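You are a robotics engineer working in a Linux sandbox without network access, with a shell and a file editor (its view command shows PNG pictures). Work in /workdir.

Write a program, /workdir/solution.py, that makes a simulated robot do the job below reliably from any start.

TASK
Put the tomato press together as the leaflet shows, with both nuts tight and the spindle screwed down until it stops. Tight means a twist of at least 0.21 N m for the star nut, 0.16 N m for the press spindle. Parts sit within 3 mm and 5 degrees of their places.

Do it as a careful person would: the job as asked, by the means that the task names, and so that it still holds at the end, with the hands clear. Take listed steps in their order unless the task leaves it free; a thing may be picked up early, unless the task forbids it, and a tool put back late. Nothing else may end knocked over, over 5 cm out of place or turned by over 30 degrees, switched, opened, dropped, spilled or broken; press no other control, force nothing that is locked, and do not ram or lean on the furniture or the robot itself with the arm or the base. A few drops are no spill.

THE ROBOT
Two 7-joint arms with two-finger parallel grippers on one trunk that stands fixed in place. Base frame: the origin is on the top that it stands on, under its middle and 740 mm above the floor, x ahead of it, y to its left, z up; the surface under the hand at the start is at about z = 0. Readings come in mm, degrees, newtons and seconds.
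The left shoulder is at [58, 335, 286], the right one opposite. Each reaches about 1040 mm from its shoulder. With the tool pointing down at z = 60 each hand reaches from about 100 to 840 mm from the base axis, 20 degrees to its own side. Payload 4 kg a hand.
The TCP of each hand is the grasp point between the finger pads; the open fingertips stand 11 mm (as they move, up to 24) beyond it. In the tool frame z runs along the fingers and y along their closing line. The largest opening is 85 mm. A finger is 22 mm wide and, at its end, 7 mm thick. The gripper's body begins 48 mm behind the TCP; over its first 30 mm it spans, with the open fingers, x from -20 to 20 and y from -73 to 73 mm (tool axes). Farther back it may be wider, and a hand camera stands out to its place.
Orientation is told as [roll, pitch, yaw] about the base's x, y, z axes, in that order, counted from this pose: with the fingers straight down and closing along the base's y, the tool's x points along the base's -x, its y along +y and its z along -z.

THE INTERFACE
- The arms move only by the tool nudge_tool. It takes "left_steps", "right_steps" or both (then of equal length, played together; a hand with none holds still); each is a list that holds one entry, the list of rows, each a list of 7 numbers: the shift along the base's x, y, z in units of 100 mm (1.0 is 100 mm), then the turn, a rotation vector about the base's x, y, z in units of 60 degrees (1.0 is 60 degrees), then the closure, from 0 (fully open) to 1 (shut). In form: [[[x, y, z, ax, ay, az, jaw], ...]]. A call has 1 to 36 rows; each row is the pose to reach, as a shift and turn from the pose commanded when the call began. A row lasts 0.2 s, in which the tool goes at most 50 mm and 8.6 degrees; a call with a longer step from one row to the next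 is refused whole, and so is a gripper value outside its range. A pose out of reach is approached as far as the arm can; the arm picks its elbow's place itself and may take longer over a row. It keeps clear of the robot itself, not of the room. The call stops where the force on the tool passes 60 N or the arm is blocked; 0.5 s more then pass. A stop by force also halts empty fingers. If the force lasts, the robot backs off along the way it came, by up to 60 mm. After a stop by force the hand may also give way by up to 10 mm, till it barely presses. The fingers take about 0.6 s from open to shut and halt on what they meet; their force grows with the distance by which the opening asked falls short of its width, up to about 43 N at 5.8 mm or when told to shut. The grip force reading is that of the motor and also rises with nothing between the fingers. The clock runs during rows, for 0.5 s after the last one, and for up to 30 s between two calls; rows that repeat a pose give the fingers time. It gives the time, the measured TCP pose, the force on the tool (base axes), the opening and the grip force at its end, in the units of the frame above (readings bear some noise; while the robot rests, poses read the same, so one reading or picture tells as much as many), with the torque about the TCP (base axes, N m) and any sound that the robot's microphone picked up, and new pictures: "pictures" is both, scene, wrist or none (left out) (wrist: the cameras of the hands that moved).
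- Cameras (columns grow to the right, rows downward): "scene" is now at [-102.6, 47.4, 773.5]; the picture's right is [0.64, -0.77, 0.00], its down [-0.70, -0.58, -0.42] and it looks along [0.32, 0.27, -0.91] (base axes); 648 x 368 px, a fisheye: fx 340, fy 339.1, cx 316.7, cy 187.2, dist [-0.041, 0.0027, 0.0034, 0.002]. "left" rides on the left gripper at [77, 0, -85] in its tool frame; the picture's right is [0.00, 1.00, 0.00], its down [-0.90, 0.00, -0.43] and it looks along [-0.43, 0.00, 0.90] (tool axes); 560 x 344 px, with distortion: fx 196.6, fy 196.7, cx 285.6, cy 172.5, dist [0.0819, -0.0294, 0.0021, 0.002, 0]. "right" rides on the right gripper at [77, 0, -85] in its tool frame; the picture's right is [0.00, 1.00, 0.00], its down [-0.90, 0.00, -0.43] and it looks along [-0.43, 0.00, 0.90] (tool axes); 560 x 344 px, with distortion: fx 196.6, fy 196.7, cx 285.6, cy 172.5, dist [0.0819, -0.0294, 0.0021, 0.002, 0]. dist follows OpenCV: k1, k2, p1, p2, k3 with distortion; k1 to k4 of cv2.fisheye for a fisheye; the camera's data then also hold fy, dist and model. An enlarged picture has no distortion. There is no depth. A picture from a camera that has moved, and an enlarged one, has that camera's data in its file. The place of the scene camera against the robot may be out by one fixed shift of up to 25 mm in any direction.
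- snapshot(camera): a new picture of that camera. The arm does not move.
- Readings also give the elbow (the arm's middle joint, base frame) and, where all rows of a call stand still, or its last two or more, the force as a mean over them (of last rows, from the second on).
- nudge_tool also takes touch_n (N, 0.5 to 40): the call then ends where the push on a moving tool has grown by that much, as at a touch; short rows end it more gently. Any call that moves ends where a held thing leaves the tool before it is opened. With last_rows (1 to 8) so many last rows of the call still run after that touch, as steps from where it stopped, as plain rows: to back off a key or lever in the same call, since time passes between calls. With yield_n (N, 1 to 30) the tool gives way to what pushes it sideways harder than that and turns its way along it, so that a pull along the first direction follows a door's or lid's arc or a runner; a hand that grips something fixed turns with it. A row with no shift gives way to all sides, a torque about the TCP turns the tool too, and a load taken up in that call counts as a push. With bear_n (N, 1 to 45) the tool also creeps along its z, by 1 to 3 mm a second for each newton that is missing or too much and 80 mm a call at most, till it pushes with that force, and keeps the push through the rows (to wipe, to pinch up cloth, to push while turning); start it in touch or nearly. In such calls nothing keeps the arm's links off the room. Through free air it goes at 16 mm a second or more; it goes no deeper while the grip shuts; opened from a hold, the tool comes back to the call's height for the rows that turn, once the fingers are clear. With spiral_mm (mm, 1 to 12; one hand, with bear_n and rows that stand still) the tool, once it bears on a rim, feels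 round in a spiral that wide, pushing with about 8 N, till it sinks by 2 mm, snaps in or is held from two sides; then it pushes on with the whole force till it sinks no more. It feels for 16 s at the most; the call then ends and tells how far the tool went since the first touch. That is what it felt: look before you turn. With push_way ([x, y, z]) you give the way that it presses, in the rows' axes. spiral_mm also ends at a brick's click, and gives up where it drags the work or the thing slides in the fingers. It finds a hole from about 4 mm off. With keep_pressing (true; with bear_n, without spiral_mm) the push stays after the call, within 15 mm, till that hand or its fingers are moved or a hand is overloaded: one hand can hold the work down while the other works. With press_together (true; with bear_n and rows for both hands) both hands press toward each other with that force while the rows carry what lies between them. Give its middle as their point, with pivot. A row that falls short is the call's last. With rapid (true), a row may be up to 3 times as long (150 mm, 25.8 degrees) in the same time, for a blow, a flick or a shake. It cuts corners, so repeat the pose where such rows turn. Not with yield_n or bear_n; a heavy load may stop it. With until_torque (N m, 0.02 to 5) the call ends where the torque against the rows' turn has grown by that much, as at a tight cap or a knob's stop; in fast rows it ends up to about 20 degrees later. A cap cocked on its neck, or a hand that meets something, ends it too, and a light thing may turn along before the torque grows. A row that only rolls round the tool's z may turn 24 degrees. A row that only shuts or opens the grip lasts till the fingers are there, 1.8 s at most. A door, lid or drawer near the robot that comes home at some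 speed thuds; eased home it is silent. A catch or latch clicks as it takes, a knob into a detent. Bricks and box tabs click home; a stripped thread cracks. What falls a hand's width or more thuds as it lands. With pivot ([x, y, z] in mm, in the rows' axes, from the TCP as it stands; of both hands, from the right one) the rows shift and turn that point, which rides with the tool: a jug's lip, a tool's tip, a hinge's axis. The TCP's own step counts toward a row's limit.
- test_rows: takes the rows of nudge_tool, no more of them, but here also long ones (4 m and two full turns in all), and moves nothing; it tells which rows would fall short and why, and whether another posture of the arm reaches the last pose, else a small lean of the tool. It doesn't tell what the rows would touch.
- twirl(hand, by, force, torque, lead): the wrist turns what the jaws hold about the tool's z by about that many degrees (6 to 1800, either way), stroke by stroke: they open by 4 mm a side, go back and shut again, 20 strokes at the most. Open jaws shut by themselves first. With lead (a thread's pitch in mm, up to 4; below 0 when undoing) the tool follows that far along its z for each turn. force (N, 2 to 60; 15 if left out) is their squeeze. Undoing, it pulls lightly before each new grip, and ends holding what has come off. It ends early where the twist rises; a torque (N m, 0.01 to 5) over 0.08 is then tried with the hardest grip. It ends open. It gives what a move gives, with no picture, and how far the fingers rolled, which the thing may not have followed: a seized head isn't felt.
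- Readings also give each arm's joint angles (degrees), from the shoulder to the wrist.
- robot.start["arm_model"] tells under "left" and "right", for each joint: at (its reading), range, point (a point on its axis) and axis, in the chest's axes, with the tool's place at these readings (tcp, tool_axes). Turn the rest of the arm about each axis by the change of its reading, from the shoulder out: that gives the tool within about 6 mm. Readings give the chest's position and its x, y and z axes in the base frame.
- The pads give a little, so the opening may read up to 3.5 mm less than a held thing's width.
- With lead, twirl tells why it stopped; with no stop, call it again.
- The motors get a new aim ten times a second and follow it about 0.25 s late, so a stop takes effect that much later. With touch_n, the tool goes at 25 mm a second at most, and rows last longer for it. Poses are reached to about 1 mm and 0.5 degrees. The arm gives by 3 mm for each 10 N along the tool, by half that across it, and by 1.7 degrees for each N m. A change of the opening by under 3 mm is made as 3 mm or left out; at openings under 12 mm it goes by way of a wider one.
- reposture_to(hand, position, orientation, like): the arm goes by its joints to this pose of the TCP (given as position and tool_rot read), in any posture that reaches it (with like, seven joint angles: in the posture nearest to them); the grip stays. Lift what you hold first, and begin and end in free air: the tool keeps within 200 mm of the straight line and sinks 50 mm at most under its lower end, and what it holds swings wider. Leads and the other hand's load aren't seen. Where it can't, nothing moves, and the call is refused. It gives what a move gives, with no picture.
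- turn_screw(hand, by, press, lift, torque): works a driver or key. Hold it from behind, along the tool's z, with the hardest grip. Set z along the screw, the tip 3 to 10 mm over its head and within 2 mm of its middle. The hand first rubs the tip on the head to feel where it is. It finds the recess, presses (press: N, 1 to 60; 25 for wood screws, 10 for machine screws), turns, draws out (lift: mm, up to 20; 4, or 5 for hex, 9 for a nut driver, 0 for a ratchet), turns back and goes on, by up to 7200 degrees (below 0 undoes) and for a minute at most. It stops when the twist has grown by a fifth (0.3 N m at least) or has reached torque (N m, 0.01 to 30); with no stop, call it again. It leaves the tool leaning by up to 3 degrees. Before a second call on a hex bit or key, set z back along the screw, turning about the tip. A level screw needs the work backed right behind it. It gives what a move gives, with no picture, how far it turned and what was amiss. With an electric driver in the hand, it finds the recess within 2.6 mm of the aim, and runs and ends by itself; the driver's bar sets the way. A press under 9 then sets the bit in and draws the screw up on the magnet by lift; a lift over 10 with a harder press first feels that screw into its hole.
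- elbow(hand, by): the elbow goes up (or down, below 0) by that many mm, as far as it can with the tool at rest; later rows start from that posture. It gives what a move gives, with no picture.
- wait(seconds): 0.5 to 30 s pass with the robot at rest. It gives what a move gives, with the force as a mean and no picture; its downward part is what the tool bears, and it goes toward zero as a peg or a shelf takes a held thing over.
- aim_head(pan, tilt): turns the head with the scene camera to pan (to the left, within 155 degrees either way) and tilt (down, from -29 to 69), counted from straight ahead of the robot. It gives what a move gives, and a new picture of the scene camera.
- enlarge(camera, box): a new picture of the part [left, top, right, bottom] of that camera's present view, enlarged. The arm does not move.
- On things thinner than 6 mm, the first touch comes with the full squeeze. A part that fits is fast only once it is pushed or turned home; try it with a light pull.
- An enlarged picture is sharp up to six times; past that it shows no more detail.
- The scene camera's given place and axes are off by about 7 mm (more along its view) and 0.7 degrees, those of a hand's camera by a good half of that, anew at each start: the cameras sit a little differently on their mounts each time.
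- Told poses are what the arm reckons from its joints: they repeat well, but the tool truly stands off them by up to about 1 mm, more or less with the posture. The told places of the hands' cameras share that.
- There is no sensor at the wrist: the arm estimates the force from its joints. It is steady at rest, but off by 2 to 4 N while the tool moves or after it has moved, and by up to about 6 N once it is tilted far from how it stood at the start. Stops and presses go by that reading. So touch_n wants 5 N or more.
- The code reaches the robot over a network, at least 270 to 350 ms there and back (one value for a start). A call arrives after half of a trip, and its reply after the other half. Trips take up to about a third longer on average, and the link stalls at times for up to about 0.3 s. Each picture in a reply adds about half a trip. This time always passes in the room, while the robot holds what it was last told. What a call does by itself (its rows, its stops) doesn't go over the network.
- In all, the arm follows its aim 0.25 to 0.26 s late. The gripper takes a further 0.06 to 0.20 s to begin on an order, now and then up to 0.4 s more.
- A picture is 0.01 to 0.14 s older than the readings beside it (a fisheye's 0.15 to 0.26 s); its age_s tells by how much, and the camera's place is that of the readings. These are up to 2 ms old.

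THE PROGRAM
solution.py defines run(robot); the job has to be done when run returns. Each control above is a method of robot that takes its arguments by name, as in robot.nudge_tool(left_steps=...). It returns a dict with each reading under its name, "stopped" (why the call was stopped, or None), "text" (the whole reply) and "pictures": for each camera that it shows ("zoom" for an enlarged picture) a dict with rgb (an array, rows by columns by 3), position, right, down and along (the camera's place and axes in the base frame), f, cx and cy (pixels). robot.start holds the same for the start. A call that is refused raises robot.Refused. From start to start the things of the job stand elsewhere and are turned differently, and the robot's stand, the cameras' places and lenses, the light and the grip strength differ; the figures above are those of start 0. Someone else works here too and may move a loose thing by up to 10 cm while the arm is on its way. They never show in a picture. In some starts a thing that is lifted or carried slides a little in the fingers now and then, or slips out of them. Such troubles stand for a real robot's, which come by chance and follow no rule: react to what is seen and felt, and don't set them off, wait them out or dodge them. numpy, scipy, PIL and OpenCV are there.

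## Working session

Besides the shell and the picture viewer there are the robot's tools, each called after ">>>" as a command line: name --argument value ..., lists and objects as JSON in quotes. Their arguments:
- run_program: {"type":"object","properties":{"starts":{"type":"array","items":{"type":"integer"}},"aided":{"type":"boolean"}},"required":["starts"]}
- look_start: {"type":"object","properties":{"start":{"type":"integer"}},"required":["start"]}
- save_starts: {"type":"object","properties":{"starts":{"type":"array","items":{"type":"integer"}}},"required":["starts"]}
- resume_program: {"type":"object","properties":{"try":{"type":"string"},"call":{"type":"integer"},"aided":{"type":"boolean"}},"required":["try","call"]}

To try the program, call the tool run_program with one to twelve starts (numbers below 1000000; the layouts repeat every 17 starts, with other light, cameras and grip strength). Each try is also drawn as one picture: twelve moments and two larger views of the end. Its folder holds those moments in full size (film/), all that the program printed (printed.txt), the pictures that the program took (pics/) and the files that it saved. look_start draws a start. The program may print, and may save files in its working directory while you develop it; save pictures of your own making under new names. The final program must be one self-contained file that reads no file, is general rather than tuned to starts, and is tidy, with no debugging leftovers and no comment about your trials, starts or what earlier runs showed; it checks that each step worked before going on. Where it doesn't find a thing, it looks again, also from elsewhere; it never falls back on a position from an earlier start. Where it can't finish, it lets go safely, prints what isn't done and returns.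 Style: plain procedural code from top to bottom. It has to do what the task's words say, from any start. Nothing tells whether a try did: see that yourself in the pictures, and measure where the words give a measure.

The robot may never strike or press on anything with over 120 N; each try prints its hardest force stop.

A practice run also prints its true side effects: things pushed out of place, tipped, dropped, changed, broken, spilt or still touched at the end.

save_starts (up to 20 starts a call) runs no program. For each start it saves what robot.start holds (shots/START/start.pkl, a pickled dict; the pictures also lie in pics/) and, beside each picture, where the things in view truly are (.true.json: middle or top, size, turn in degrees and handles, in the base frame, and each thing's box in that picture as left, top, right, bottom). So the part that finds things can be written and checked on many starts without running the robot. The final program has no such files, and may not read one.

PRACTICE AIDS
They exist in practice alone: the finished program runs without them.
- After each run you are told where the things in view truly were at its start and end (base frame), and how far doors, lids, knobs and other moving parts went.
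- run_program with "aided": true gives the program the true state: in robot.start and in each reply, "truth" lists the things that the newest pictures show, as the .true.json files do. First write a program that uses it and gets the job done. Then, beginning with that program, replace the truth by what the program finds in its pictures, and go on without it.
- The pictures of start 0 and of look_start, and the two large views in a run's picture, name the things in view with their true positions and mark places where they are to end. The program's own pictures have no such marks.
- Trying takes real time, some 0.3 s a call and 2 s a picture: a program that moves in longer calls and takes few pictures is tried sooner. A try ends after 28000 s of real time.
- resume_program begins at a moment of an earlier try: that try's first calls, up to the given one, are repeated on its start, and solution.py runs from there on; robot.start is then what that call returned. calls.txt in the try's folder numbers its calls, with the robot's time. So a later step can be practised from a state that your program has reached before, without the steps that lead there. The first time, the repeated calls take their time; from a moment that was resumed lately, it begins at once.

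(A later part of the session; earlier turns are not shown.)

```bash
cd /workdir; cat f.sh; cat x6.py; cat x4.py; ls runs/023_start112 | head -20; grep -n "STEP\|DROP\|lost\|sits" runs/023_start112/log.txt | cut -c1-170 | head -120
```

```text
# f.sh RUN_start from to [width] [grep -v pattern]
awk -v a=$2 -v b=$3 '$1>=a && $1<=b' runs/$1/log.txt | grep -v "cand\|by joints\|  feel\|lifted\|  gap\|SOUND\|pic .* search\|   fit\|  load\|  base\|task " | grep -v "${5:-zzzz}" | sed 's/  */ /g; s/TRUE-est/T/' | cut -c1-${4:-110}
class Late(BaseException): pass
_command=command
LIMIT=3300
RNG=np.random.default_rng(int(time.time()*1000)%2**31)
DROPS={}
SLIP={}
def slip_now(hand):
    log('  TEST DROP',S['held'][hand]['kind'],tool_pose(hand)[:3,3],'lean',lean(tool_pose(hand)))
    SLIP.clear()
    _command('nudge_tool',**{hand+'_steps':[[[0,0,0,0,0,0,1.0]]*2]})
    return 'stopped in test'
def command(name,**k):
    if S['read']['t']>LIMIT: raise Late()
    hand=SLIP.get('hand')
    if hand and S['held'][hand]:
        wide=float(np.clip(1-(S['held'][hand]['width']+12)/85,0,1))
        if name=='reposture_to':
            _command('nudge_tool',**{hand+'_steps':[[[0,0,0,0,0,0,wide]]*3]})
            return slip_now(hand)
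        if name=='nudge_tool' and hand+'_steps' in k:
            rows=k[hand+'_steps'][0]
            if SLIP['rows']<len(rows) or 'touch_n' in k:
                n=0 if 'touch_n' in k else SLIP['rows']
                rows=[list(r) for r in (rows+rows[-1:]*3)[:min(n+3,36)]] if 'touch_n' not in k else [[0]*7 for _ in range(3)]
                for r in rows[n:]: r[6]=wide
                _command('nudge_tool',**{hand+'_steps':[rows]})
                return slip_now(hand)
            SLIP['rows']-=len(rows)
    return _command(name,**k)
_pick=pick
def pick(plan):
    kind=plan['thing']['kind']; SLIP.clear()
    if DROPS.get(kind,0)>0 and RNG.random()<0.75:
        SLIP.update(hand=plan['hand'],rows=int(RNG.integers(2,19)))
    return _pick(plan)
_lose=lose
def lose(hand,thing):
    DROPS[thing['kind']]=DROPS.get(thing['kind'],0)-1
    _lose(hand,thing)
_choose=choose
def choose(kind,task):
    for th in loose(kind):
        if kind!='stave' and th.get('fallen') and not th.get('placed') and not th.get('tested'):
            th['tested']=True
            plan=RNG.random()<0.2 and plan_drag('left',th,task)
            if plan:
                log('  TEST PUSH'); return dict(plan,forced=True)
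    return _choose(kind,task)
_approach=approach
def approach(plan):
    global plan_move
    if not plan.get('forced'): return _approach(plan)
    old=plan_move; plan_move=lambda *a:None
    try: return _approach(plan)
    finally: plan_move=old
def run(robot):
    import traceback
    try:
        begin(robot)
        for kind,place in JOB:
            if kind=='stave' and place not in (0,3,5,8): continue
            DROPS[kind]=dict(stave=0,nut=2,hoop=1,spindle=2).get(kind,3)
            log('STEP',kind,place,'cpu',round(time.process_time()))
            try: ok=do_step(kind,place)
            except Exception: log(traceback.format_exc()); ok=False
            if not ok:
                print('FAIL',kind,place); log('FAIL',kind,place)
                if S['held']['left'] or S['held']['right']: break
        park(S['active'])
    except Late: print('late')
class Late(BaseException): pass
_command=command
def command(name,**k):
    if S['read']['t']>LIMIT: raise Late()
    return _command(name,**k)
LIMIT=2500
def run(robot):
    import traceback
    try:
        begin(robot)
        for kind,place in JOB:
            log('STEP',kind,place,'cpu',round(time.process_time()))
            try: ok=do_step(kind,place)
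            except Exception: log(traceback.format_exc()); ok=False
            if not ok:
                print('FAIL',kind,place); log('FAIL',kind,place)
                if S['held']['left'] or S['held']['right'] or kind=='yoke': break
        park(S['active'])
    except Late: print('late')
calls.txt
film
film.png
log.txt
pics
printed.txt
solution.py
views00.pkl
views01.pkl
views02.pkl
views03.pkl
54:48 STEP plate 0 cpu 19
69:82   TEST DROP plate [151.3 151.3 178.1] lean 20.1
70:83   lost plate 0.0
331:140   sits [0.2 0.8 0.9] 0.4 support 0.48 TRUE-est [1.2 0.2 2.2] yaw 153.0 tilt 0 z [18.0, 86.0]
333:143   sits [-0.8  0.6  0.9] 0.9 support 0.96 TRUE-est [1.2 0.2 2.2] yaw 153.0 tilt 0 z [18.0, 86.0]
334:143 STEP block 0 cpu 38
347:164   TEST DROP block [387.3  98.9 166.9] lean 0.1
348:165   lost block 0.0
523:242   TEST DROP block [438.1  67.9 159.6] lean 38.0
524:244   lost block 0.0
762:324   TEST DROP block [495.5 113.3  91.9] lean 22.3
763:325   lost block 0.0
883:410   sits [-0. -1.  2.] 0.4 support 0.93 TRUE-est [ 0.1 -1.2  1.1] yaw -68.0 tilt 0 z [75.0, 120.0]
884:410 STEP stave 0 cpu 97
999:452   sits [-0.2  0.7  0.4] 0.4 support 0.99 TRUE-est [0.1 1.5 0.9] yaw -150.0 tilt 0 z [18.0, 118.0]
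1000:452 STEP stave 3 cpu 108
1022:482   sits [0.6 0.1 0.6] 0.4 support 0.87 TRUE-est [ 1.3 -0.1 -0.2] yaw 138.0 tilt 0 z [18.0, 118.0]
1023:482 STEP stave 5 cpu 109
1050:511   sits [2.1 0.9 2.5] 0.6 support 0.96 TRUE-est [0.6 0.7 0.1] yaw -150.0 tilt 0 z [18.0, 118.0]
1051:511 STEP stave 8 cpu 111
1264:596   sits [ 0.3  0.1 23. ] 2.4 support 0.47 TRUE-est [72.9 -6.9  0.3] yaw -150.0 tilt 0 z [18.0, 118.0]
1485:711   sits [-0.9  0.2  0.6] 0.8 support 0.33 TRUE-est [72.4 -7.2  0.7] yaw -150.0 tilt 0 z [18.0, 118.0]
1994:928   sits [-0.2  0.4  0.5] 0.3 support 0.93 TRUE-est [-0.5  0.4  0.1] yaw -42.0 tilt 180 z [18.0, 118.0]
1995:928 STEP hoop 0 cpu 219
2007:944   TEST DROP hoop [262.2 269.8 159.5] lean 25.0
2008:946   lost hoop 0.0
2270:1042   sits [ 0.3 -0.9  2.1] 0.4 support 0.98 TRUE-est [-0.2 -1.1  0.1] yaw -82.0 tilt 0 z [104.0, 121.0]
2271:1042 STEP yoke 0 cpu 255
2281:1059   TEST DROP yoke [202.1 631.5 270.9] lean 0.2
2282:1060   lost yoke 0.0
2286:1062   sits [-0.3  2.2  4.2] 0.5 support 0.30 TRUE-est [51.  64.4 -4.3] yaw 103.0 tilt 24 z [26.0, 206.0]
2376:1114   TEST DROP yoke [238.6 639.  245.1] lean 10.7
2377:1116   lost yoke 0.0
2381:1118   sits [ 0.6 -1.6  5.2] 1.0 support 0.28 TRUE-est [ 150.8   33.6 -105.3] yaw 80.0 tilt 87 z [-2.0, 32.0]
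2542:1194   TEST DROP yoke [385.7 739.9 151.6] lean 30.0
2543:1197   lost yoke 0.0
2808:1349   sits [-0.3  1.   1.6] 0.3 support 0.91 TRUE-est [-0.2  0.5 -0.1] yaw 102.0 tilt 0 z [88.0, 152.0]
2809:1349 STEP nut 0 cpu 511
2820:1367   TEST DROP nut [255.1 468.7 179.4] lean 0.3
2821:1368   lost nut 0.0
2922:1395   TEST DROP nut [267.9 471.3 180.4] lean 0.4
2923:1396   lost nut 0.0
3229:1713   sits [-0.8 -0.2 -0.3] 0.2 support 0.89 TRUE-est [-2.   0.9 -0.3] yaw -8.0 tilt 0 z [100.0, 122.0]
3230:1713 STEP nut 1 cpu 528
3325:1731   TEST DROP nut [367.7 641.9 161.7] lean 0.0
3326:1732   lost nut 0.0
3667:1839   TEST DROP nut [405.6 458.1 162.6] lean 36.2
3668:1840   lost nut 0.0
3893:2162   sits [-0.1 -0.1  0.7] 0.0 support 0.86 TRUE-est [  53.  -264.5    1.1] yaw -8.0 tilt 0 z [100.0, 122.0]
3894:2162 STEP spindle 0 cpu 574
3906:2186   TEST DROP spindle [297.  143.  169.9] lean 19.9
3907:2188   lost spindle 0.0
4086:2392   sits [-1.1 -0.2 -3.1] 0.7 support 0.96 
```

```bash
cd /workdir; sh f.sh 023_start112 511 930 150 'pic ' | head -90
```

```text
511 sits [2.1 0.9 2.5] 0.6 support 0.96 T [0.6 0.7 0.1] yaw -150.0 tilt 0 z [18.0, 118.0]
511 STEP stave 8 cpu 111
523 fallen stave [ 61.9 925.2 50. ] 180.0 0.72 0.34 T [ 1.1 -0.2 -0. ] yaw -25.0 tilt 0 z [0.0, 100.0]
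523 pick stave left [ 61.9 925.2 50. ] aim None lean 15.0 open 21 T [ 1.1 -0.2 -0. ] yaw -25.0 tilt 0 z [0.0, 100.0]
549 seat height [ 0.6 22.1]
555 seat height [ 1.1 25.2]
562 seat height [ 2.8 23.4]
568 seat height [ 1.9 23.8]
574 seat height [ 1.6 23.9]
596 sits [ 0.3 0.1 23. ] 2.4 support 0.47 T [72.9 -6.9 0.3] yaw -150.0 tilt 0 z [18.0, 118.0]
603 gone stave [448.8 129. 50. ] shown 1.00 own 1.00 bare 0.00
626 fallen stave [ 207.7 1067.4 50. ] 180.0 0.70 0.35 T [ 0.3 0.6 -0. ] yaw -84.0 tilt 0 z [0.0, 100.0]
626 pick stave left [ 207.7 1067.4 50. ] aim None lean 15.0 open 21 T [ 0.3 0.6 -0. ] yaw -84.0 tilt 0 z [0.0, 100.0]
660 seat height [ 0.7 24.5]
666 seat height [ 2.3 24.9]
672 seat height [ 1.6 26.9]
678 seat height [ 3.4 31.5]
684 seat height [ 1.6 31.6]
711 sits [-0.9 0.2 0.6] 0.8 support 0.33 T [72.4 -7.2 0.7] yaw -150.0 tilt 0 z [18.0, 118.0]
714 fallen stave [226.8 602.7 170.9] 15.9 0.75 0.15 T [ 17.2 37.3 -102.9] yaw 138.0 tilt 0 z [18.0, 118.0]
742 ghost stave [226.8 602.7 170.9] 4
744 fallen stave [164.4 649.1 170.4] 19.5 0.59 0.15 T [ 8.6 -1.1 -102.4] yaw -150.0 tilt 0 z [18.0, 118.0]
774 ghost stave [164.4 649.1 170.4] 4
801 fallen stave [490.1 174.9 25.8] 74.7 0.87 0.32 T [ 17.9 -32.9 -20.8] yaw -100.0 tilt 90 z [0.0, 10.0]
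847 ghost stave [490.1 174.9 25.8] 4
850 gone stave [448.8 129. 50. ] shown 1.00 own 0.67 bare 0.33
850 new stave score 0.40
868 pick stave left [ 61.8 710.5 5. ] aim 1 lean 33.0 open 43 T [-0.8 0.5 -0. ] yaw 37.0 tilt 90 z [0.0, 10.0]
896 fallen stave [104.6 800.6 50. ] 0.0 0.79 0.38 
905 pick stave left [104.4 800.4 50. ] aim None lean 15.0 open 21 
926 seat height [0.4 0.3]
928 sits [-0.2 0.4 0.5] 0.3 support 0.93 T [-0.5 0.4 0.1] yaw -42.0 tilt 180 z [18.0, 118.0]
928 STEP hoop 0 cpu 219
```

View /workdir/runs/023_start112/film.png

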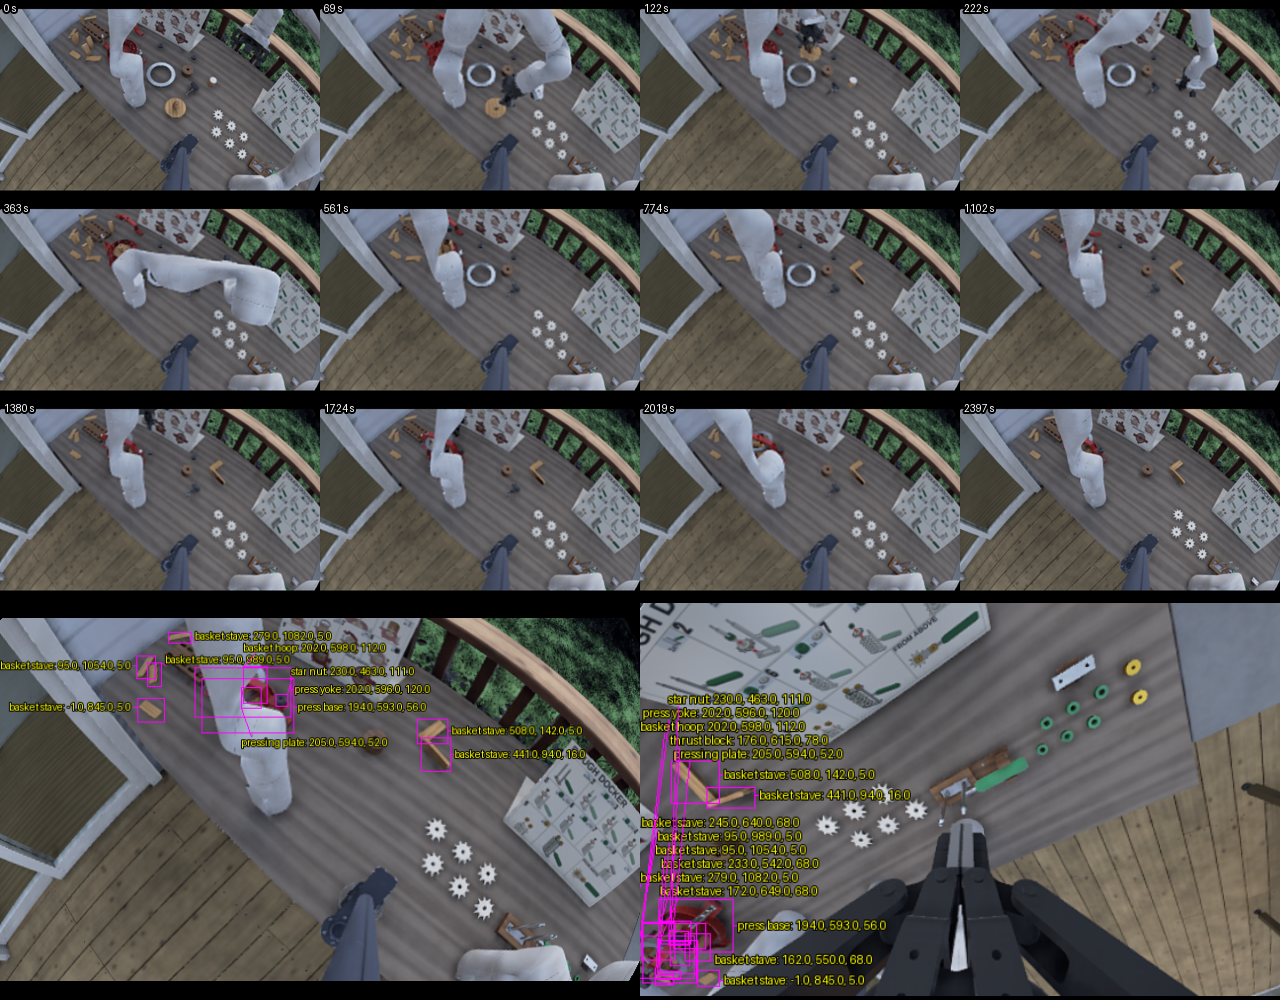

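```bash
cd /workdir; awk '$1>=511 && $1<=604' runs/023_start112/log.txt | grep -v "cand\|  fit " | sed 's/  */ /g; s/TRUE-est/T/' | cut -c1-150 | head -90
```

```text
511 pic 74 inspect
511 sits [2.1 0.9 2.5] 0.6 support 0.96 T [0.6 0.7 0.1] yaw -150.0 tilt 0 z [18.0, 118.0]
511 STEP stave 8 cpu 111
511 task left 0.7
515 pic 75 examine
523 pic 76 examine
523 fallen stave [ 61.9 925.2 50. ] 180.0 0.72 0.34 T [ 1.1 -0.2 -0. ] yaw -25.0 tilt 0 z [0.0, 100.0]
523 pick stave left [ 61.9 925.2 50. ] aim None lean 15.0 open 21 T [ 1.1 -0.2 -0. ] yaw -25.0 tilt 0 z [0.0, 100.0]
532 feel [0.3 0.2 0.4] [0. 1.9 0.1]
534 gap 9.9 [-0.7 1.9 1.9] [-0.1 0.2 1.4]
535 lifted 9.9 [-0.5 0.2 -1.6] [-0.09, -0.07, -0.02]
539 pic 77 check_load
539 load stave [-3.4 0.2 3.2] [ 0.8 7.5 -0.1] support 0.84 T [-2.9 2.3 1.7] yaw -42.0 tilt 0 z [132.0, 232.0]
539 pic 78 locate_press
539 base [-1.5 0.6 -0.7] [-0. 0. -0.1] -0.7 support 0.84 T [2.3 0.3 0.6] yaw -78.0 tilt 0 z [0.0, 112.0]
546 feel [-0.5 0.7 -1. ] [-0.3 0.8 1.9]
546 pic 79 check_load
546 load stave [ 0.2 -0.2 -0.2] [-0.3 0. 0.3] support 0.78 T [-3.2 1.8 2.4] yaw -43.0 tilt 7 z [47.0, 150.0]
546 pic 80 locate_press
546 base [-0. 0.1 -1.2] [-0. 0. 0.2] -1.2 support 0.85 T [2.3 0.3 1.1] yaw -78.0 tilt 0 z [0.0, 112.0]
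549 feel stopped in row 4 [ 0.5 -0.2 28.1] [ 0.8 0.9 -0.2]
549 seat height [ 0.6 22.1]
551 feel stopped in row 3 [ 0.3 0.1 29. ] [ 0.9 1.2 -0.5]
552 pic 81 check_load
552 load stave [ 0.2 -0.1 -1.1] [-0. 2.2 0.2] support 0.82 T [-5.4 3.7 1.3] yaw -42.0 tilt 7 z [47.0, 151.0]
552 pic 82 locate_press
552 base [ 0.3 0.2 -1. ] [-0. 0. -0.1] -1.0 support 0.86 T [2. 0.1 0.9] yaw -78.0 tilt 0 z [0.0, 112.0]
555 feel stopped in row 3 [ 0.6 0.5 31.2] [-0.9 0.2 0.8]
555 seat height [ 1.1 25.2]
557 feel stopped in row 3 [ 0. 0.2 32.2] [-0.2 -0.2 0.1]
558 pic 83 check_load
558 load stave [ 0.4 -0. -0.6] [0.5 1.5 0.1] support 0.80 T [-6.7 3.7 0.4] yaw -42.0 tilt 9 z [46.0, 150.0]
558 pic 84 locate_press
558 base [-0.2 -0.1 -0.8] [-0. 0. 0.] -0.8 support 0.86 T [2.2 0.1 0.7] yaw -78.0 tilt 0 z [0.0, 112.0]
562 feel stopped in row 3 [ 0.4 0.3 29.4] [ 0.2 0.2 -1.6]
562 seat height [ 2.8 23.4]
563 feel stopped in row 3 [ 0.1 0. 30.4] [ 0.3 0.6 -1.6]
564 pic 85 check_load
564 load stave [-0.1 -0. -0.3] [-0.2 0. 0.1] support 0.81 T [-6.8 4. 0.5] yaw -42.0 tilt 12 z [46.0, 150.0]
564 pic 86 locate_press
564 base [ 0. -0.1 -0.7] [-0. 0. 0.1] -0.7 support 0.86 T [2.1 0.2 0.7] yaw -78.0 tilt 0 z [0.0, 112.0]
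568 feel stopped in row 3 [ 0.5 0.4 29.8] [-0.2 1.7 -2.3]
568 seat height [ 1.9 23.8]
569 feel stopped in row 3 [ 0. 0. 30.8] [-0.2 1. -2.5]
570 pic 87 check_load
570 load stave [-1. 0. -0.2] [ 0. 3.7 -0.2] support 0.81 T [-8.4 6.4 0.5] yaw -42.0 tilt 11 z [45.0, 150.0]
570 pic 88 locate_press
570 base [-0.1 -0.3 -0.7] [-0. 0. -0.] -0.7 support 0.84 T [2.2 0.5 0.7] yaw -78.0 tilt 0 z [0.0, 112.0]
574 feel stopped in row 3 [ 0.2 1.2 29.9] [-0.3 2.5 -0.8]
574 seat height [ 1.6 23.9]
575 feel stopped in row 2 [ 0.2 -0.1 30.8] [ 0. 2.4 -0.9]
582 pic 89 check_load
582 load stave [ 0. 0. -0.1] [ 0.1 -0. -0.3] support 0.48 T [0.2 9.9 0.1] yaw -100.0 tilt 15 z [126.0, 231.0]
582 pic 90 lower
585 pic 91 check_load
585 load stave [ 0.2 0. -0.1] [ 0.1 -0.1 -0.1] support 0.52 T [ 0.2 10.4 1.3] yaw -101.0 tilt 15 z [16.0, 121.0]
589 feel stopped in row 3 [ 0.7 -0. 2.9] [0.4 0.9 1.2]
596 pic 92 locate_press
596 base [-0.6 -0.4 -0.3] [-0. 0. -0.] -0.3 support 0.87 T [2.8 0.9 0.3] yaw -78.0 tilt 0 z [0.0, 112.0]
596 pic 93 inspect
596 sits [ 0.3 0.1 23. ] 2.4 support 0.47 T [72.9 -6.9 0.3] yaw -150.0 tilt 0 z [18.0, 118.0]
599 pic 94 hunt
599 task left 0.7
603 pic 95 examine
603 gone stave [448.8 129. 50. ] shown 1.00 own 1.00 bare 0.00
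603 task left 0.7
603 by joints 3 [ -8. 30. -33. 105. 2. 46. 78.] [-75. 57. 3. 44. 3. 65. -21.]
```

```bash
cd /workdir; cat t30.py; cat t40.py; cat t73.py; cat devrun.py
```

```text
from dev import *
# show pictures of a run: t30.py run i j k ...
R=records(sys.argv[1]); ims=[]
for i in sys.argv[2:]:
    p=R[int(i)]; v=view_of(p)
    im=overlay(v,[(SHAPES[t['kind']],t['pose']) for t in p['things'] if t['kind'] in COUNTS],1.4)
    cv2.putText(im,i+' '+p['tag'],(5,15),0,.5,(255,255,255)); ims.append(im)
sheet(ims,2)
from dev import *
# t40.py run t1 t2 ...: pictures nearest in time (first of that time, optional tag after ':'), overlay of the model before the fit
R=records(sys.argv[1]); ims=[]
for a in sys.argv[2:]:
    t,_,tag=a.partition(':')
    i=min((i for i in range(len(R)) if R[i]['tag'].startswith(tag)),key=lambda i:abs(R[i]['t']-float(t))); p=R[i]; v=view_of(p)
    im=overlay(v,[(SHAPES[t['kind']],t['pose']) for t in p['things'] if t['kind'] in COUNTS and not os.environ.get('RAW')],1.6)
    cv2.putText(im,'%d t%.0f %s'%(i,p['t'],p['tag']),(5,15),0,.5,(255,255,255)); ims.append(im)
sheet(ims,2)
from dev import *
# t73.py run x y z half pic pic ...: crops round a point
R=records(sys.argv[1]); P=np.array(sys.argv[2:5],float); half=float(sys.argv[5]); ims=[]
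for i in map(int,sys.argv[6:]):
    p=R[i]; v=view_of(p); c=project(v,P[None])[0][0]; s=200/(half/grain(v,P))
    M=np.array([[s,0,200-s*c[0]],[0,s,200-s*c[1]]])
    im=cv2.warpAffine((255*(v['rgb'][...,::-1]/255.)**.7).astype('u1'),M,(400,400),flags=cv2.INTER_CUBIC)
    cv2.putText(im,'%d t%.0f %s'%(i,p['t'],p['tag']),(5,15),0,.5,(255,255,255)); ims.append(im)
sheet(ims,4)
import pickle,time,sys
NAMES={'basket stave':'stave','basket hoop':'hoop','press base':'base','press yoke':'yoke','pressing plate':'plate','star nut':'nut','thrust block':'block'}
def log(*a):
    open('log.txt','a').write('%.0f '%S['read']['t']+' '.join(str(np.round(x,1)) if isinstance(x,(float,np.ndarray,np.floating)) else str(x) for x in a).replace('\n',' | ')+'\n')
def truths():
    t=S.get('truth') or []
    return t['things'] if isinstance(t,dict) else t
def check(thing):
    c=[t for t in truths() if NAMES.get(t['name'])==thing['kind']]
    if not c: return ''
    t=min(c,key=lambda t:np.linalg.norm(np.array(t['centre'])-middle_of(thing)))
    return 'TRUE-est %s yaw %s tilt %s z %s'%(np.round(np.array(t['centre'])-middle_of(thing),1),t['yaw'],t['tilt'],t['foot_top_z'])
def keep(hand,reply):
    S['truth']=reply.get('truth'); picture=reply['pictures']['zoom']
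    p=dict(picture,hand=hand,gap=gap(hand),tool=tool_pose(hand),tag=sys._getframe(2).f_code.co_name,t=S['read']['t'],camera=S['camera'][hand],keys=[k for k in reply],q={h:joints(h) for h in SIDE},
           things=[{k:v for k,v in t.items() if k!='bounds'} for t in S['things']],truth=truths(),table=S['table'])
    p['rgb']=cv2.imencode('.png',p['rgb'])[1]
    S['npic']=S.get('npic',-1)+1; log('    pic',S['npic'],p['tag'])
    pickle.dump(p,open('views%02d.pkl'%(S['npic']//70),'ab'))
BASES={0: [209.0, 643.0], 1: [393.0, 300.0], 2: [322.0, 300.0], 3: [393.0, 229.0], 4: [252.0, 229.0], 5: [266.0, 540.0], 6: [274.0, 492.0], 7: [393.0, 300.0], 8: [266.0, 490.0], 9: [266.0, 590.0], 10: [193.0, 593.0], 11: [266.0, 490.0], 12: [266.0, 590.0], 13: [100.0, 606.0], 14: [266.0, 590.0], 15: [322.0, 300.0], 16: [393.0, 300.0]}
def layout(robot):
    t=robot.start['truth']; t=t['things'] if isinstance(t,dict) else t
    c=[x['centre'][:2] for x in t if x['name']=='press base'][0]
    return min(BASES,key=lambda s:np.linalg.norm(np.array(BASES[s])-c))
```

```bash
cd /workdir; python3 t30.py 023_start112 76 77 79 81 89 91; ls -la pics/a.png
```

```text
-rw-r--r-- 1 agent agent 2392801 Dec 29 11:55 pics/a.png
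```

View /workdir/pics/a.png

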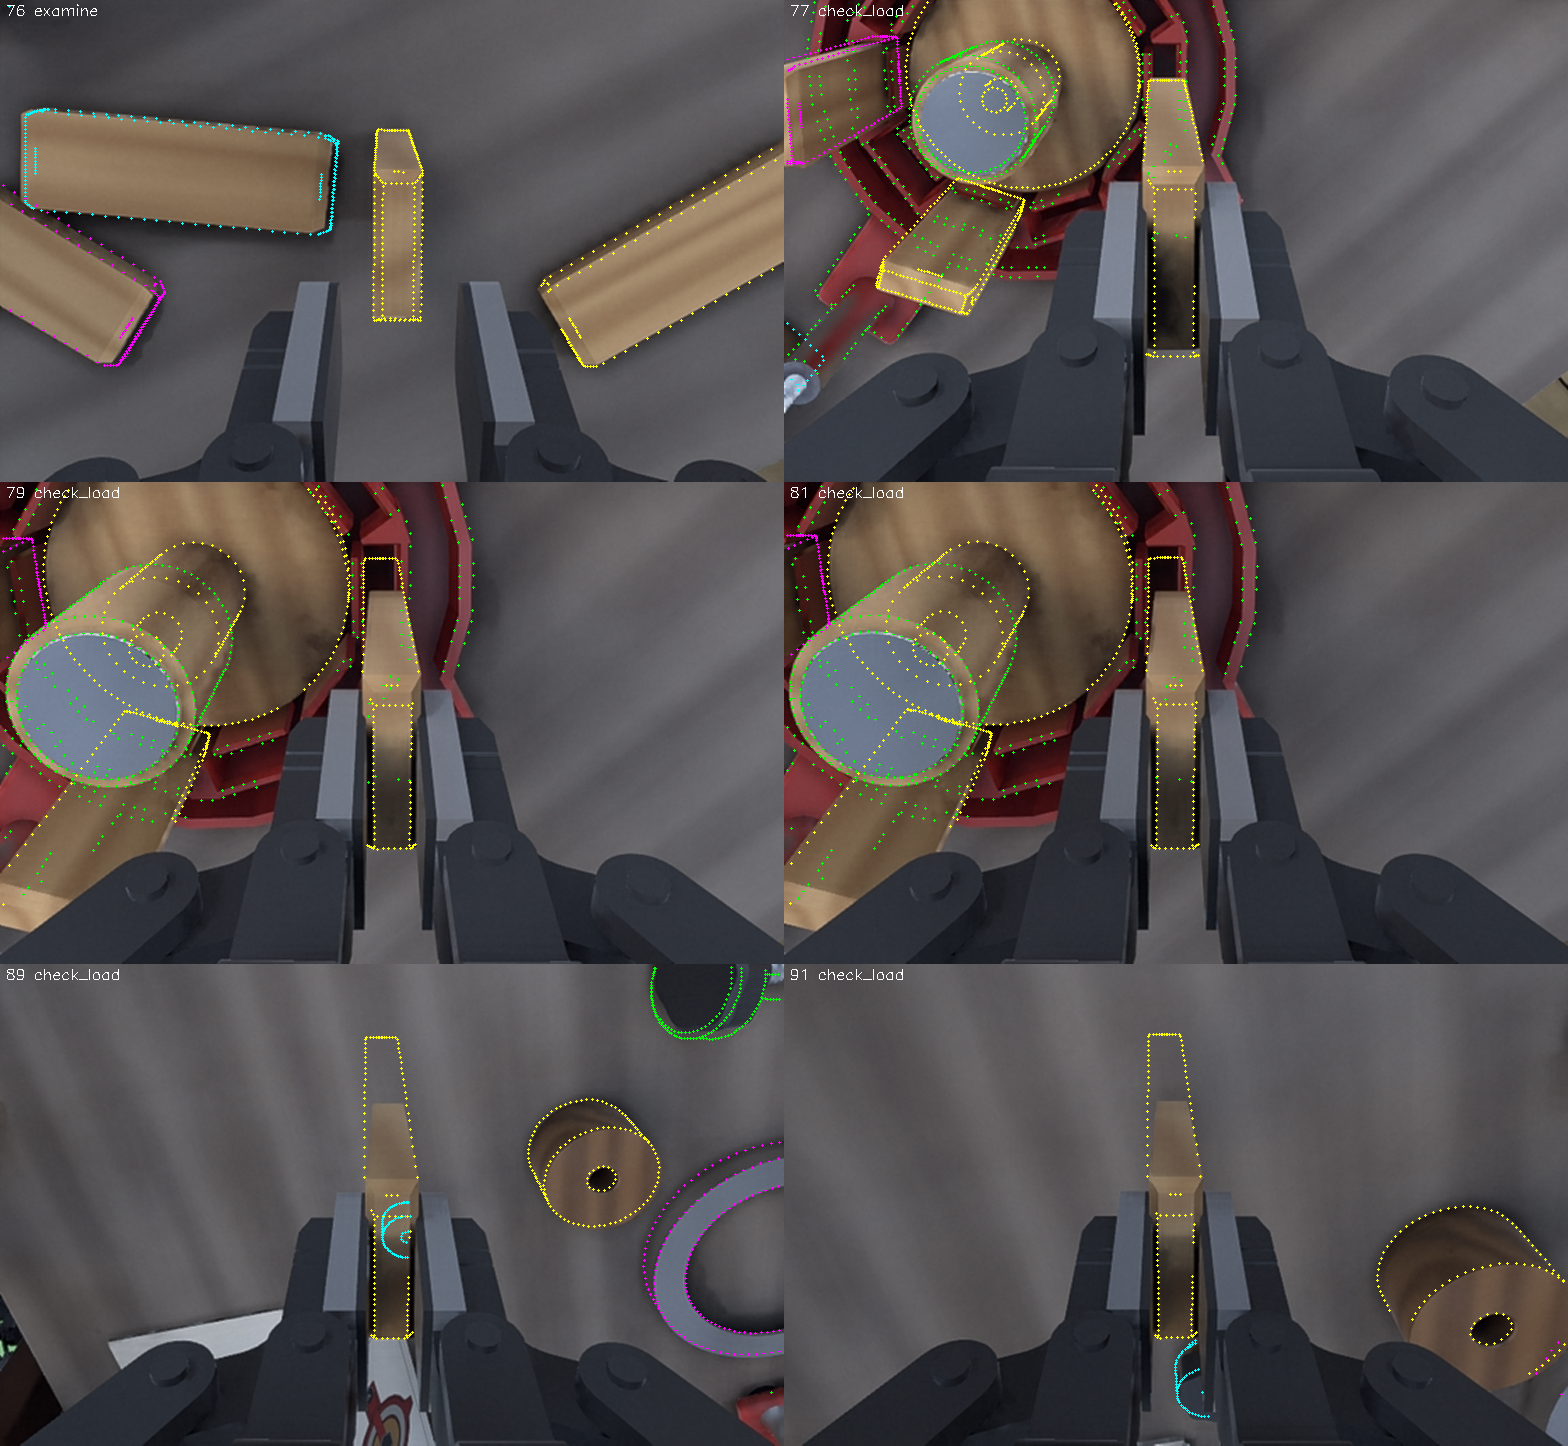

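```bash
cd /workdir; cat src/c_see.py src/g_look.py; cat dev.py | head -80
```

```text
# ---------------------------------------------------------------- pictures

def project(view, points):
    """Pixels and depths of points."""
    local = (points - view['eye']) @ view['axes']
    depth = np.maximum(local[..., 2], 1.0)
    return local[..., :2] * (view['f'] / depth)[..., None] + view['centre'], depth


def lookup(image, pixels):
    """The image's values at these pixels; zero outside of it."""
    flat = pixels.reshape(-1, 2).astype(np.float32)
    padded = np.zeros((len(flat) // 4096 + 1, 4096, 2), np.float32)
    padded.reshape(-1, 2)[:len(flat)] = flat
    values = cv2.remap(image, padded if len(flat) >= 4096 else padded[:, :len(flat) + 1], None, cv2.INTER_LINEAR)
    return values.reshape((-1,) + image.shape[2:])[:len(flat)].reshape(pixels.shape[:-1] + image.shape[2:])


def in_sight(view, points):
    """Which points lie within the picture and clear of the hand."""
    return lookup(view['open'], project(view, points)[0]) > 0


def tones(rgb):
    """Brightness, redness and yellowness, as logarithms, so that exposure and colour cast only shift them."""
    r, g, b = np.moveaxis(np.log(rgb.astype(np.float32) + 8), 2, 0)
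    return np.dstack([(r + g + b) / 3, r - g, g - b])


def ground(view, pixels, z=0.0):
    """Where the rays through these pixels come down to the height z."""
    rays = np.c_[(pixels - view['centre']) / view['f'], np.ones(len(pixels))] @ view['axes'].T
    return view['eye'] + rays * np.minimum((view['eye'][2] - z) / np.maximum(-rays[:, 2:], 1e-3), 3000)


def covered(view, blocks, grow=0):
    """The pixels that these blocks, each a list of solids with a pose, cover."""
    mask = np.zeros(view['tone'].shape[:2], np.uint8)
    for solids, pose in blocks:
        for solid in solids:
            corners = apply(pose, np.vstack([solid['low'], solid['high']]))
            depth = (corners - view['eye']) @ view['axes'][:, 2] - 8
            if depth.max() < 0:
                continue
            a, b = (v.ravel() for v in np.meshgrid(np.flatnonzero(depth >= 0), np.flatnonzero(depth < 0)))
            cuts = corners[a] + (depth[a] / (depth[a] - depth[b]))[:, None] * (corners[b] - corners[a])
            pixels = project(view, np.vstack([corners[depth >= 0], cuts]))[0]
            frame = oblong(-1, mask.shape[1], -1, mask.shape[0], 0)[:, :2].astype(np.float32)
            area, outline = cv2.intersectConvexConvex(cv2.convexHull(pixels.astype(np.float32)), frame)
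            if area > 0:
                cv2.fillConvexPoly(mask, cv2.convexHull(np.round(outline * 4).astype(np.int32)), 1, shift=2)
    return cv2.dilate(mask, np.ones((2 * grow + 1,) * 2, np.uint8)) > 0


def grain(view, point):
    """The size of a pixel at this point."""
    return float(project(view, point)[1]) / view['f']


def faces_shown(shape, pose, view):
    """For each edge sample of a shape, whether the first and the second face at it are turned to the camera."""
    rays = apply(inv(pose), view['eye'][None])[0] - shape['points']
    return [(rays * shape[k]).sum(1) > 0 for k in ('first', 'second')]


def shown_edges(shape, pose, view, others=(), samples=700):
    """The edge samples of a shape that face this view and that neither it nor the others hide."""
    first, second = faces_shown(shape, pose, view)
    points = apply(pose, shape['points'])
    index = np.flatnonzero(np.where(shape['outline_only'], first != second, first | second))
    index = index[np.linspace(0, len(index) - 1, min(samples, len(index))).astype(int)]
    for solids, place in [(shape['solids'], pose)] * (len(shape['solids']) > 1) + list(others):
        index = index[~hidden(solids, place, view['eye'], points[index])]
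    return index


def find_edges(view, points, along, reach):
    """For edge samples: the pixel, its normal, how far off along it the picture has an edge, and how clear that is."""
    pixels, depth = project(view, points)
    step = project(view, points + along)[0] - pixels
    tangent = unit(step)
    normal = tangent[:, ::-1] * [1, -1]
    size = int(np.clip(np.ceil(reach * view['f'] / np.median(depth)), 2, 30))
    offsets = np.arange(-size - 2, size + 3)
    strip = (pixels[:, None, None] + offsets[:, None, None] * normal[:, None, None]
             + np.array([-2.0, 0, 2])[:, None] * tangent[:, None, None])
    profile = lookup(view['tone'], strip.clip(0, np.array(view['tone'].shape[1::-1]) - 1)).mean(2)
    slope = np.linalg.norm(profile[:, 2:] - profile[:, :-2], axis=2)
    before, here, after = slope[:, :-2], slope[:, 1:-1], slope[:, 2:]
    clear = here / (here + 0.12) * ((here >= before) & (here >= after))
    best = (clear * np.exp(-0.8 * (offsets[2:-2] / size) ** 2)).argmax(1)
    a, b, c, clear = (v[np.arange(len(points)), best] for v in (before, here, after, clear))
    off = best - size + ((a - c) / np.minimum(2 * (a - 2 * b + c), -1e-6)).clip(-0.5, 0.5)
    clear = clear * (b > 0.045) * (np.linalg.norm(step, axis=1) * depth / view['f'] > 0.25)
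    return pixels, normal, off, clear, depth


def fit(shape, pose, views, slack, others=(), reaches=(4, 3, 2, 1.2, 0.8), frame=np.eye(4)):
    """Move a shape till its edges lie on those in the views.

    slack says how far it may go along and about the three axes of a frame that rides with it (mm, degrees).
    Its outline may swell a little besides, so that a thin thing's width doesn't decide how far off it is.
    Returns the pose and the share of its shown edges that the pictures bear out.
    """
    slack = np.r_[np.array(slack, float) * np.repeat([1, np.pi / 180], 3) + 1e-6, 0.3]
    total, support = np.zeros(7), 0.0
    for reach in reaches:
        rows, misses, weights, scales = [], [], [], []
        for view in views:
            index = shown_edges(shape, pose, view, others)
            index = index[in_sight(view, apply(pose, shape['points'][index]))]
            if len(index) < 4:
                continue
            local = shape['points'][index]
            pixels, normal, off, clear, depth = find_edges(view, apply(pose, local), shape['along'][index] @ pose[:3, :3].T, reach)
            sideways = np.c_[normal, -((pixels - view['centre']) * normal).sum(1) / view['f']] @ view['axes'].T @ (pose @ frame)[:3, :3]
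            outward = (sideways * ((shape['first'] + shape['second'])[index] @ frame[:3, :3])).sum(1)
            swell = np.sign(outward) * np.not_equal(*faces_shown(shape, pose, view))[index]
            rows.append(np.c_[sideways, np.cross(apply(inv(frame), local), sideways), swell])
            misses.append(off * depth / view['f'])
            weights.append(clear)
            scales.append(np.maximum(reach / 3, 0.5 * depth / view['f']))
        if not rows:
            return pose, 0.0
        rows, misses, weights, scales = (np.concatenate(v) for v in (rows, misses, weights, scales))
        step = np.zeros(7)
        for n in range(6):
            w = weights / (1 + ((misses - rows @ step) / (scales * (2 if n < 2 else 1))) ** 2) ** 2 / (2 * scales) ** 2
            step = np.linalg.solve((rows.T * w) @ rows + np.diag(slack ** -2), (rows.T * w) @ misses - total / slack ** 2)
        pose, total = pose @ frame @ twist(step[:6]) @ inv(frame), total + np.r_[step[:6], 0]
        support = np.mean((weights > 0.3) & (np.abs(misses - rows @ step) < np.maximum(min(0.7, reach), 2 * scales)))
    return pose, support



def edge_maps(view, slop):
    """For each of eight directions, how clear an edge that runs that way is within slop pixels."""
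    if slop not in view:
        tone = cv2.GaussianBlur(view['tone'], (0, 0), 0.6)
        gx, gy = (cv2.Sobel(tone, cv2.CV_32F, a, 1 - a, scale=0.25) for a in (1, 0))
        across = np.arctan2(2 * (gx * gy).sum(2), (gx * gx - gy * gy).sum(2)) / 2
        slope = np.sqrt((gx * gx + gy * gy).sum(2))
        clear = slope / (slope + 0.12) * (slope > 0.04) * view.get('fresh', 1)
        rows, columns = np.indices(slope.shape, np.float32)
        for side in (1, -1):
            clear *= slope >= cv2.remap(slope, columns + side * np.cos(across), rows + side * np.sin(across), cv2.INTER_LINEAR)
        maps = []
        for k in range(8):
            spread = best = (255 * clear * np.maximum(-np.cos(2 * across - k * np.pi / 4), 0) ** 3).astype(np.uint8)
            for n in range(1, slop + 1):
                spread = cv2.dilate(spread, cv2.getStructuringElement(cv2.MORPH_CROSS if n % 2 else cv2.MORPH_RECT, (3, 3)))
                best = np.maximum(best, cv2.convertScaleAbs(spread, alpha=1 - 0.6 * (n / (slop + 0.5)) ** 2))
            maps.append(best)
        view[slop] = np.array(maps)
    return view[slop]


def pixel_table(view, points, shifts):
    """Rows and columns of the points, moved by each of the shifts."""
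    local = ((points - view['eye']) @ view['axes']).astype(np.float32) + (shifts @ view['axes']).astype(np.float32)[:, None]
    scale = np.float32(view['f']) / np.maximum(local[..., 2], 1)
    return tuple((local[..., k] * scale + np.float32(view['centre'][k] + 0.5)).clip(0, size - 1).astype(np.int32)
                 for k, size in zip((1, 0), view['tone'].shape))


def edge_scores(shape, pose, shifts, view, slop, samples=64):
    """How well the view's edges bear out the shape at this pose, moved by each of the shifts, and how much of it shows."""
    index = shown_edges(shape, pose, view, samples=2 * samples)
    if len(index) < 4:
        return np.zeros(len(shifts)), np.zeros(len(shifts))
    index = index[np.linspace(0, len(index) - 1, min(samples, len(index))).astype(int)]
    points = apply(pose, shape['points'][index])
    way = project(view, points + shape['along'][index] @ pose[:3, :3].T)[0] - project(view, points)[0]
    rows, columns = pixel_table(view, points, shifts)
    shown = view['open'][rows, columns]
    clear = edge_maps(view, int(np.clip(round(slop), 1, 12)))[np.round(heading(way) / 22.5).astype(int) % 8, rows, columns]
    return (clear * shown).sum(1) / (255 * np.maximum(shown.sum(1), 1)), shown.mean(1)


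def facing_spots(shape, pose, view):
    """The places and colours of those spots on a shape that face the camera."""
    eye = apply(inv(pose), view['eye'][None])[0]
    facing = (unit(eye - shape['spots']) * shape['spot_normals']).sum(1) > 0.2
    colours, upward = shape['spot_colours'], shape['spot_normals'] @ pose[2, :3]
    shaded, mirrors = (colours == WOOD) & (upward < 0.5), (colours == PALE | DARK) & (upward < 0.9)
    return apply(pose, shape['spots'][facing]), (colours | np.uint8(BROWN) * shaded | np.uint8(TABLE | OTHER) * mirrors)[facing]


def colour_scores(shape, pose, shifts, view):
    """The share of the shape's spots that have their colour in the view, for each of the shifts."""
    points, colours = facing_spots(shape, pose, view)
    rows, columns = pixel_table(view, points, shifts)
    shown = view['open'][rows, columns]
    return (((view['colour'][rows, columns] & colours) > 0) * shown).sum(1) / np.maximum(shown.sum(1), 1)


# ---------------------------------------------------------------- looking

def camera_pose(picture):
    pose = shift(*picture['position'])
    pose[:3, :3] = np.array([picture['right'], picture['down'], picture['along']]).T
    return pose


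def make_view(hand, tool, picture, opening):
    """A picture with its camera's place; 'open' marks the pixels that the hand leaves free."""
    camera = tool @ S['camera'][hand]
    view = dict(eye=camera[:3, 3], axes=camera[:3, :3], f=picture['f'], centre=np.array([picture['cx'], picture['cy']]) - 0.5,
                tone=tones(picture['rgb']), tool=tool, hand=hand)
    view['rgb'] = picture['rgb']  #dev
    view['open'] = np.pad(np.ones(np.array(picture['rgb'].shape[:2]) - 4, np.uint8), 2)
    if opening is not None:
        view['open'] &= ~covered(view, [(hand_solids(opening, 15)[:7] + [cuboid(0, 38, -24, 24, -100, -66)], tool)], 2)
    return view


def look(hand, points=None):
    """A view from the hand's camera, enlarged so far that it still holds these points."""
    lens = S['robot'].start['pictures'][hand]
    size = np.array(lens['rgb'].shape[1::-1])
    low, high = np.zeros(2), size
    if points is not None:
        local = apply(inv(tool_pose(hand) @ S['camera'][hand]), points)
        pixels = (1.03 * lens['f'] * local[:, :2] / np.maximum(local[:, 2:], 1) + [lens['cx'], lens['cy']]).clip(0, size)
        half = size / 2 * np.clip(((np.ptp(pixels, axis=0) + 8) / size).max(), 1 / 6, 1)
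        middle = ((pixels.min(0) + pixels.max(0)) / 2).clip(half, size - half)
        low, high = middle - half, middle + half
    reply = S['robot'].enlarge(camera=hand, box=np.round(np.r_[low, high]).astype(int).tolist())
    for thing in filter(None, S['held'].values()):
        thing['pose'] = tool_pose(thing['hand']) @ thing['grip']
    keep(hand, reply)  #dev
    return make_view(hand, tool_pose(hand), reply['pictures']['zoom'], gap(hand))


def true_camera(hand, picture):
    """Where the camera sits on the tool, from a picture of the open fingers."""
    view, marks = make_view(hand, tool_pose(hand), picture, None), finger_marks()
    shifts = grid(*[span(-14, 14, 0.9)] * 3)
    best = shifts[edge_scores(marks, view['tool'], shifts @ view['tool'][:3, :3].T, view, 3, 200)[0].argmax()]
    seen, support = fit(marks, view['tool'] @ shift(*best), [view], [2, 2, 2, 0.15, 0.15, 0.15], reaches=(1, 0.7, 0.5, 0.4))
    return inv(seen) @ view['tool'] @ S['camera'][hand], support
import json,pickle,glob,sys,time,os
for _f in sorted(glob.glob('/workdir/'+os.environ.get('SRC','src')+'/[a-y]_*.py')): exec(compile(open(_f).read(),_f,'exec'))
job_survey=survey
np.set_printoptions(precision=2,suppress=True,linewidth=170)
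MOUNT=np.eye(4); MOUNT[:3,:3]=np.array([[0,1,0],[-.9028,0,-.43],[-.43,0,.9028]]).T; MOUNT[:3,3]=77,0,-85
def rawview(p,rgb,fix=np.eye(4),opening=85.2):
    cam=np.eye(4); cam[:3,:3]=np.array([p['right'],p['down'],p['along']]).T; cam[:3,3]=p['position']
    c=cam@fix
    v=dict(told=cam,eye=c[:3,3],axes=c[:3,:3],f=p['f'],centre=np.array([p['cx'],p['cy']])-.5,tone=tones(rgb),rgb=rgb)
    v['open']=np.pad(np.ones((340,556),np.uint8),2)
    if opening is not None: v['open']&=~covered(v,[(hand_solids(opening)[:7],c@inv(MOUNT))],3)
    return v
def loadview(f,fix=np.eye(4),opening=85.2):
    return rawview(json.load(open(f[:-4]+'.json')),cv2.imread(f)[...,::-1].copy(),fix,opening)
def setfix(v,fix):
    c=v['told']@fix; v['eye']=c[:3,3]; v['axes']=c[:3,:3]
def overlay(v,items,sc=2,others=(),gamma=1):
    im=cv2.resize((255*(v['rgb'][...,::-1]/255.)**gamma).astype('u1'),None,fx=sc,fy=sc,interpolation=cv2.INTER_CUBIC)
    for n,(sh,pose) in enumerate(items):
        i=shown_edges(sh,pose,v,others); i=i[in_sight(v,apply(pose,sh['points'][i]))] if len(i) else i; px=project(v,apply(pose,sh['points'][i]))[0]
        for p in (px+.5)*sc-.5: cv2.circle(im,(int(round(p[0])),int(round(p[1]))),1,[(0,255,0),(255,255,0),(255,0,255),(0,255,255)][n%4],-1)
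    return im
def sheet(ims,cols,f='/workdir/pics/a.png'):
    H=max(i.shape[0] for i in ims);W=max(i.shape[1] for i in ims)
    M=np.zeros(((len(ims)+cols-1)//cols*H,cols*W,3),np.uint8)
    for k,i in enumerate(ims): M[k//cols*H:k//cols*H+i.shape[0],k%cols*W:k%cols*W+i.shape[1]]=i
    cv2.imwrite(f,M)
def plane(v,o,a,b,ur,vr,s,gs=10,gamma=1):
    U,V=np.meshgrid(np.arange(ur[0],ur[1],1/s),np.arange(vr[0],vr[1],1/s))
    im=lookup(v['rgb'][...,::-1].copy(),project(v,np.array(o)+U[...,None]*np.array(a)+V[...,None]*np.array(b))[0])
    im=(255*(im/255.)**gamma).astype('u1'); g=im.copy()
    for x in range(-600,600,gs):
        cv2.line(g,(int((x-ur[0])*s),0),(int((x-ur[0])*s),5000),(0,255,255),1);cv2.line(g,(0,int((x-vr[0])*s)),(5000,int((x-vr[0])*s)),(0,255,255),1)
    im=cv2.addWeighted(im,.75,g,.25,0)
    for x in range(-600,600,gs):
        cv2.putText(im,str(x),(int((x-ur[0])*s)-8,10),0,.33,(255,255,0));cv2.putText(im,str(x),(0,int((x-vr[0])*s)+3),0,.33,(255,255,0))
    return im
from scipy.optimize import least_squares
import builtins
def parfit(build,par,free,views,fixes=None,reaches=(4,3,2,1.5,1,.7,.7),verbose=True):
    """build(par)->[(shape,pose)]; fixes: name->list of views whose hand-eye twist is par[name+i]"""
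    G=globals(); par=dict(par)
    def setcams(p):
        for n,vs in (fixes or {}).items():
            for v in vs: setfix(v,twist(np.array([p[n+str(i)] for i in range(6)])*np.repeat([1,np.pi/180],3)))
    for reach in reaches:
        rec=[]; G['round']=lambda x:(rec.append(builtins.round(x)),rec[-1])[1]
        items=build(par); setcams(par); obs=[]
        for v in views:
            for n,(sh,pose) in enumerate(items):
                if 'only' in v and n not in v['only']: continue
                i=shown_edges(sh,pose,v,[(s['solids'],q) for m,(s,q) in enumerate(items) if m!=n and 'only' not in v])
                if len(i): i=i[in_sight(v,apply(pose,sh['points'][i]))]
                if len(i)<3: continue
                px,nm,off,cl,dp=find_edges(v,apply(pose,sh['points'][i]),sh['along'][i]@pose[:3,:3].T,reach)
                obs.append((v,n,i,px+nm*off[:,None],nm,np.sqrt(cl)*dp/v['f']))
        def res(x):
            p=dict(par,**dict(zip(free,x))); it=iter(rec); G['round']=lambda x:next(it)
            items=build(p); setcams(p)
            return np.concatenate([((project(v,apply(items[n][1],items[n][0]['points'][i]))[0]-px)*nm).sum(1)*w for v,n,i,px,nm,w in obs]+[(x-x0)*.05])
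        x0=np.array([par[k] for k in free],float)
        r=least_squares(res,x0,loss='cauchy',f_scale=reach/5,max_nfev=6,diff_step=None)
        par.update(zip(free,r.x)); del G['round']
    setcams(par)
    if verbose: print('med',np.median(np.abs(r.fun)).round(3),{k:float(np.round(par[k],2)) for k in free})
    return par
def told_mount(start,hand):
    d=pickle.load(open(f'/workdir/shots/{start}/start.pkl','rb')); S['read']=d; p=d['pictures'][hand]
    return inv(tool_pose(hand))@rawview(p,p['rgb'])['told']
def six(p,n): return twist(np.array([p[n+str(i)] for i in range(6)])*np.repeat([1,np.pi/180],3))
def fingers(p):
    L=[]
    for s in (1,-1):
        m=np.array([1,s,1])
        for pts in ([[11,p['yi'],6],[11,p['yi'],p['zb']],[11,p['yo'],p['zb']],[11,p['yo'],p['zt']],[11,p['yi'],p['zt']]],
                    [[-11,p['fy'],6],[-11,p['fy'],-20]],[[7,p['fy'],p['zf']],[-6,p['fy'],p['zf']]],
                    [[11,0,p['mv']],[11,p['m1'],p['mz']],[11,p['m2'],p['mz']],[11,p['m2'],p['mz']-2.5]]):
            L.append((np.array(pts)*m,X))
        L.append((closed(ring(p['hr'],0,8))[:,[2,0,1]]+[11,s*p['hy'],p['hz']],X))
    return make_shape([cuboid(-1,1,-1,1,-200,-199,'dark','')],L,1.5)
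```

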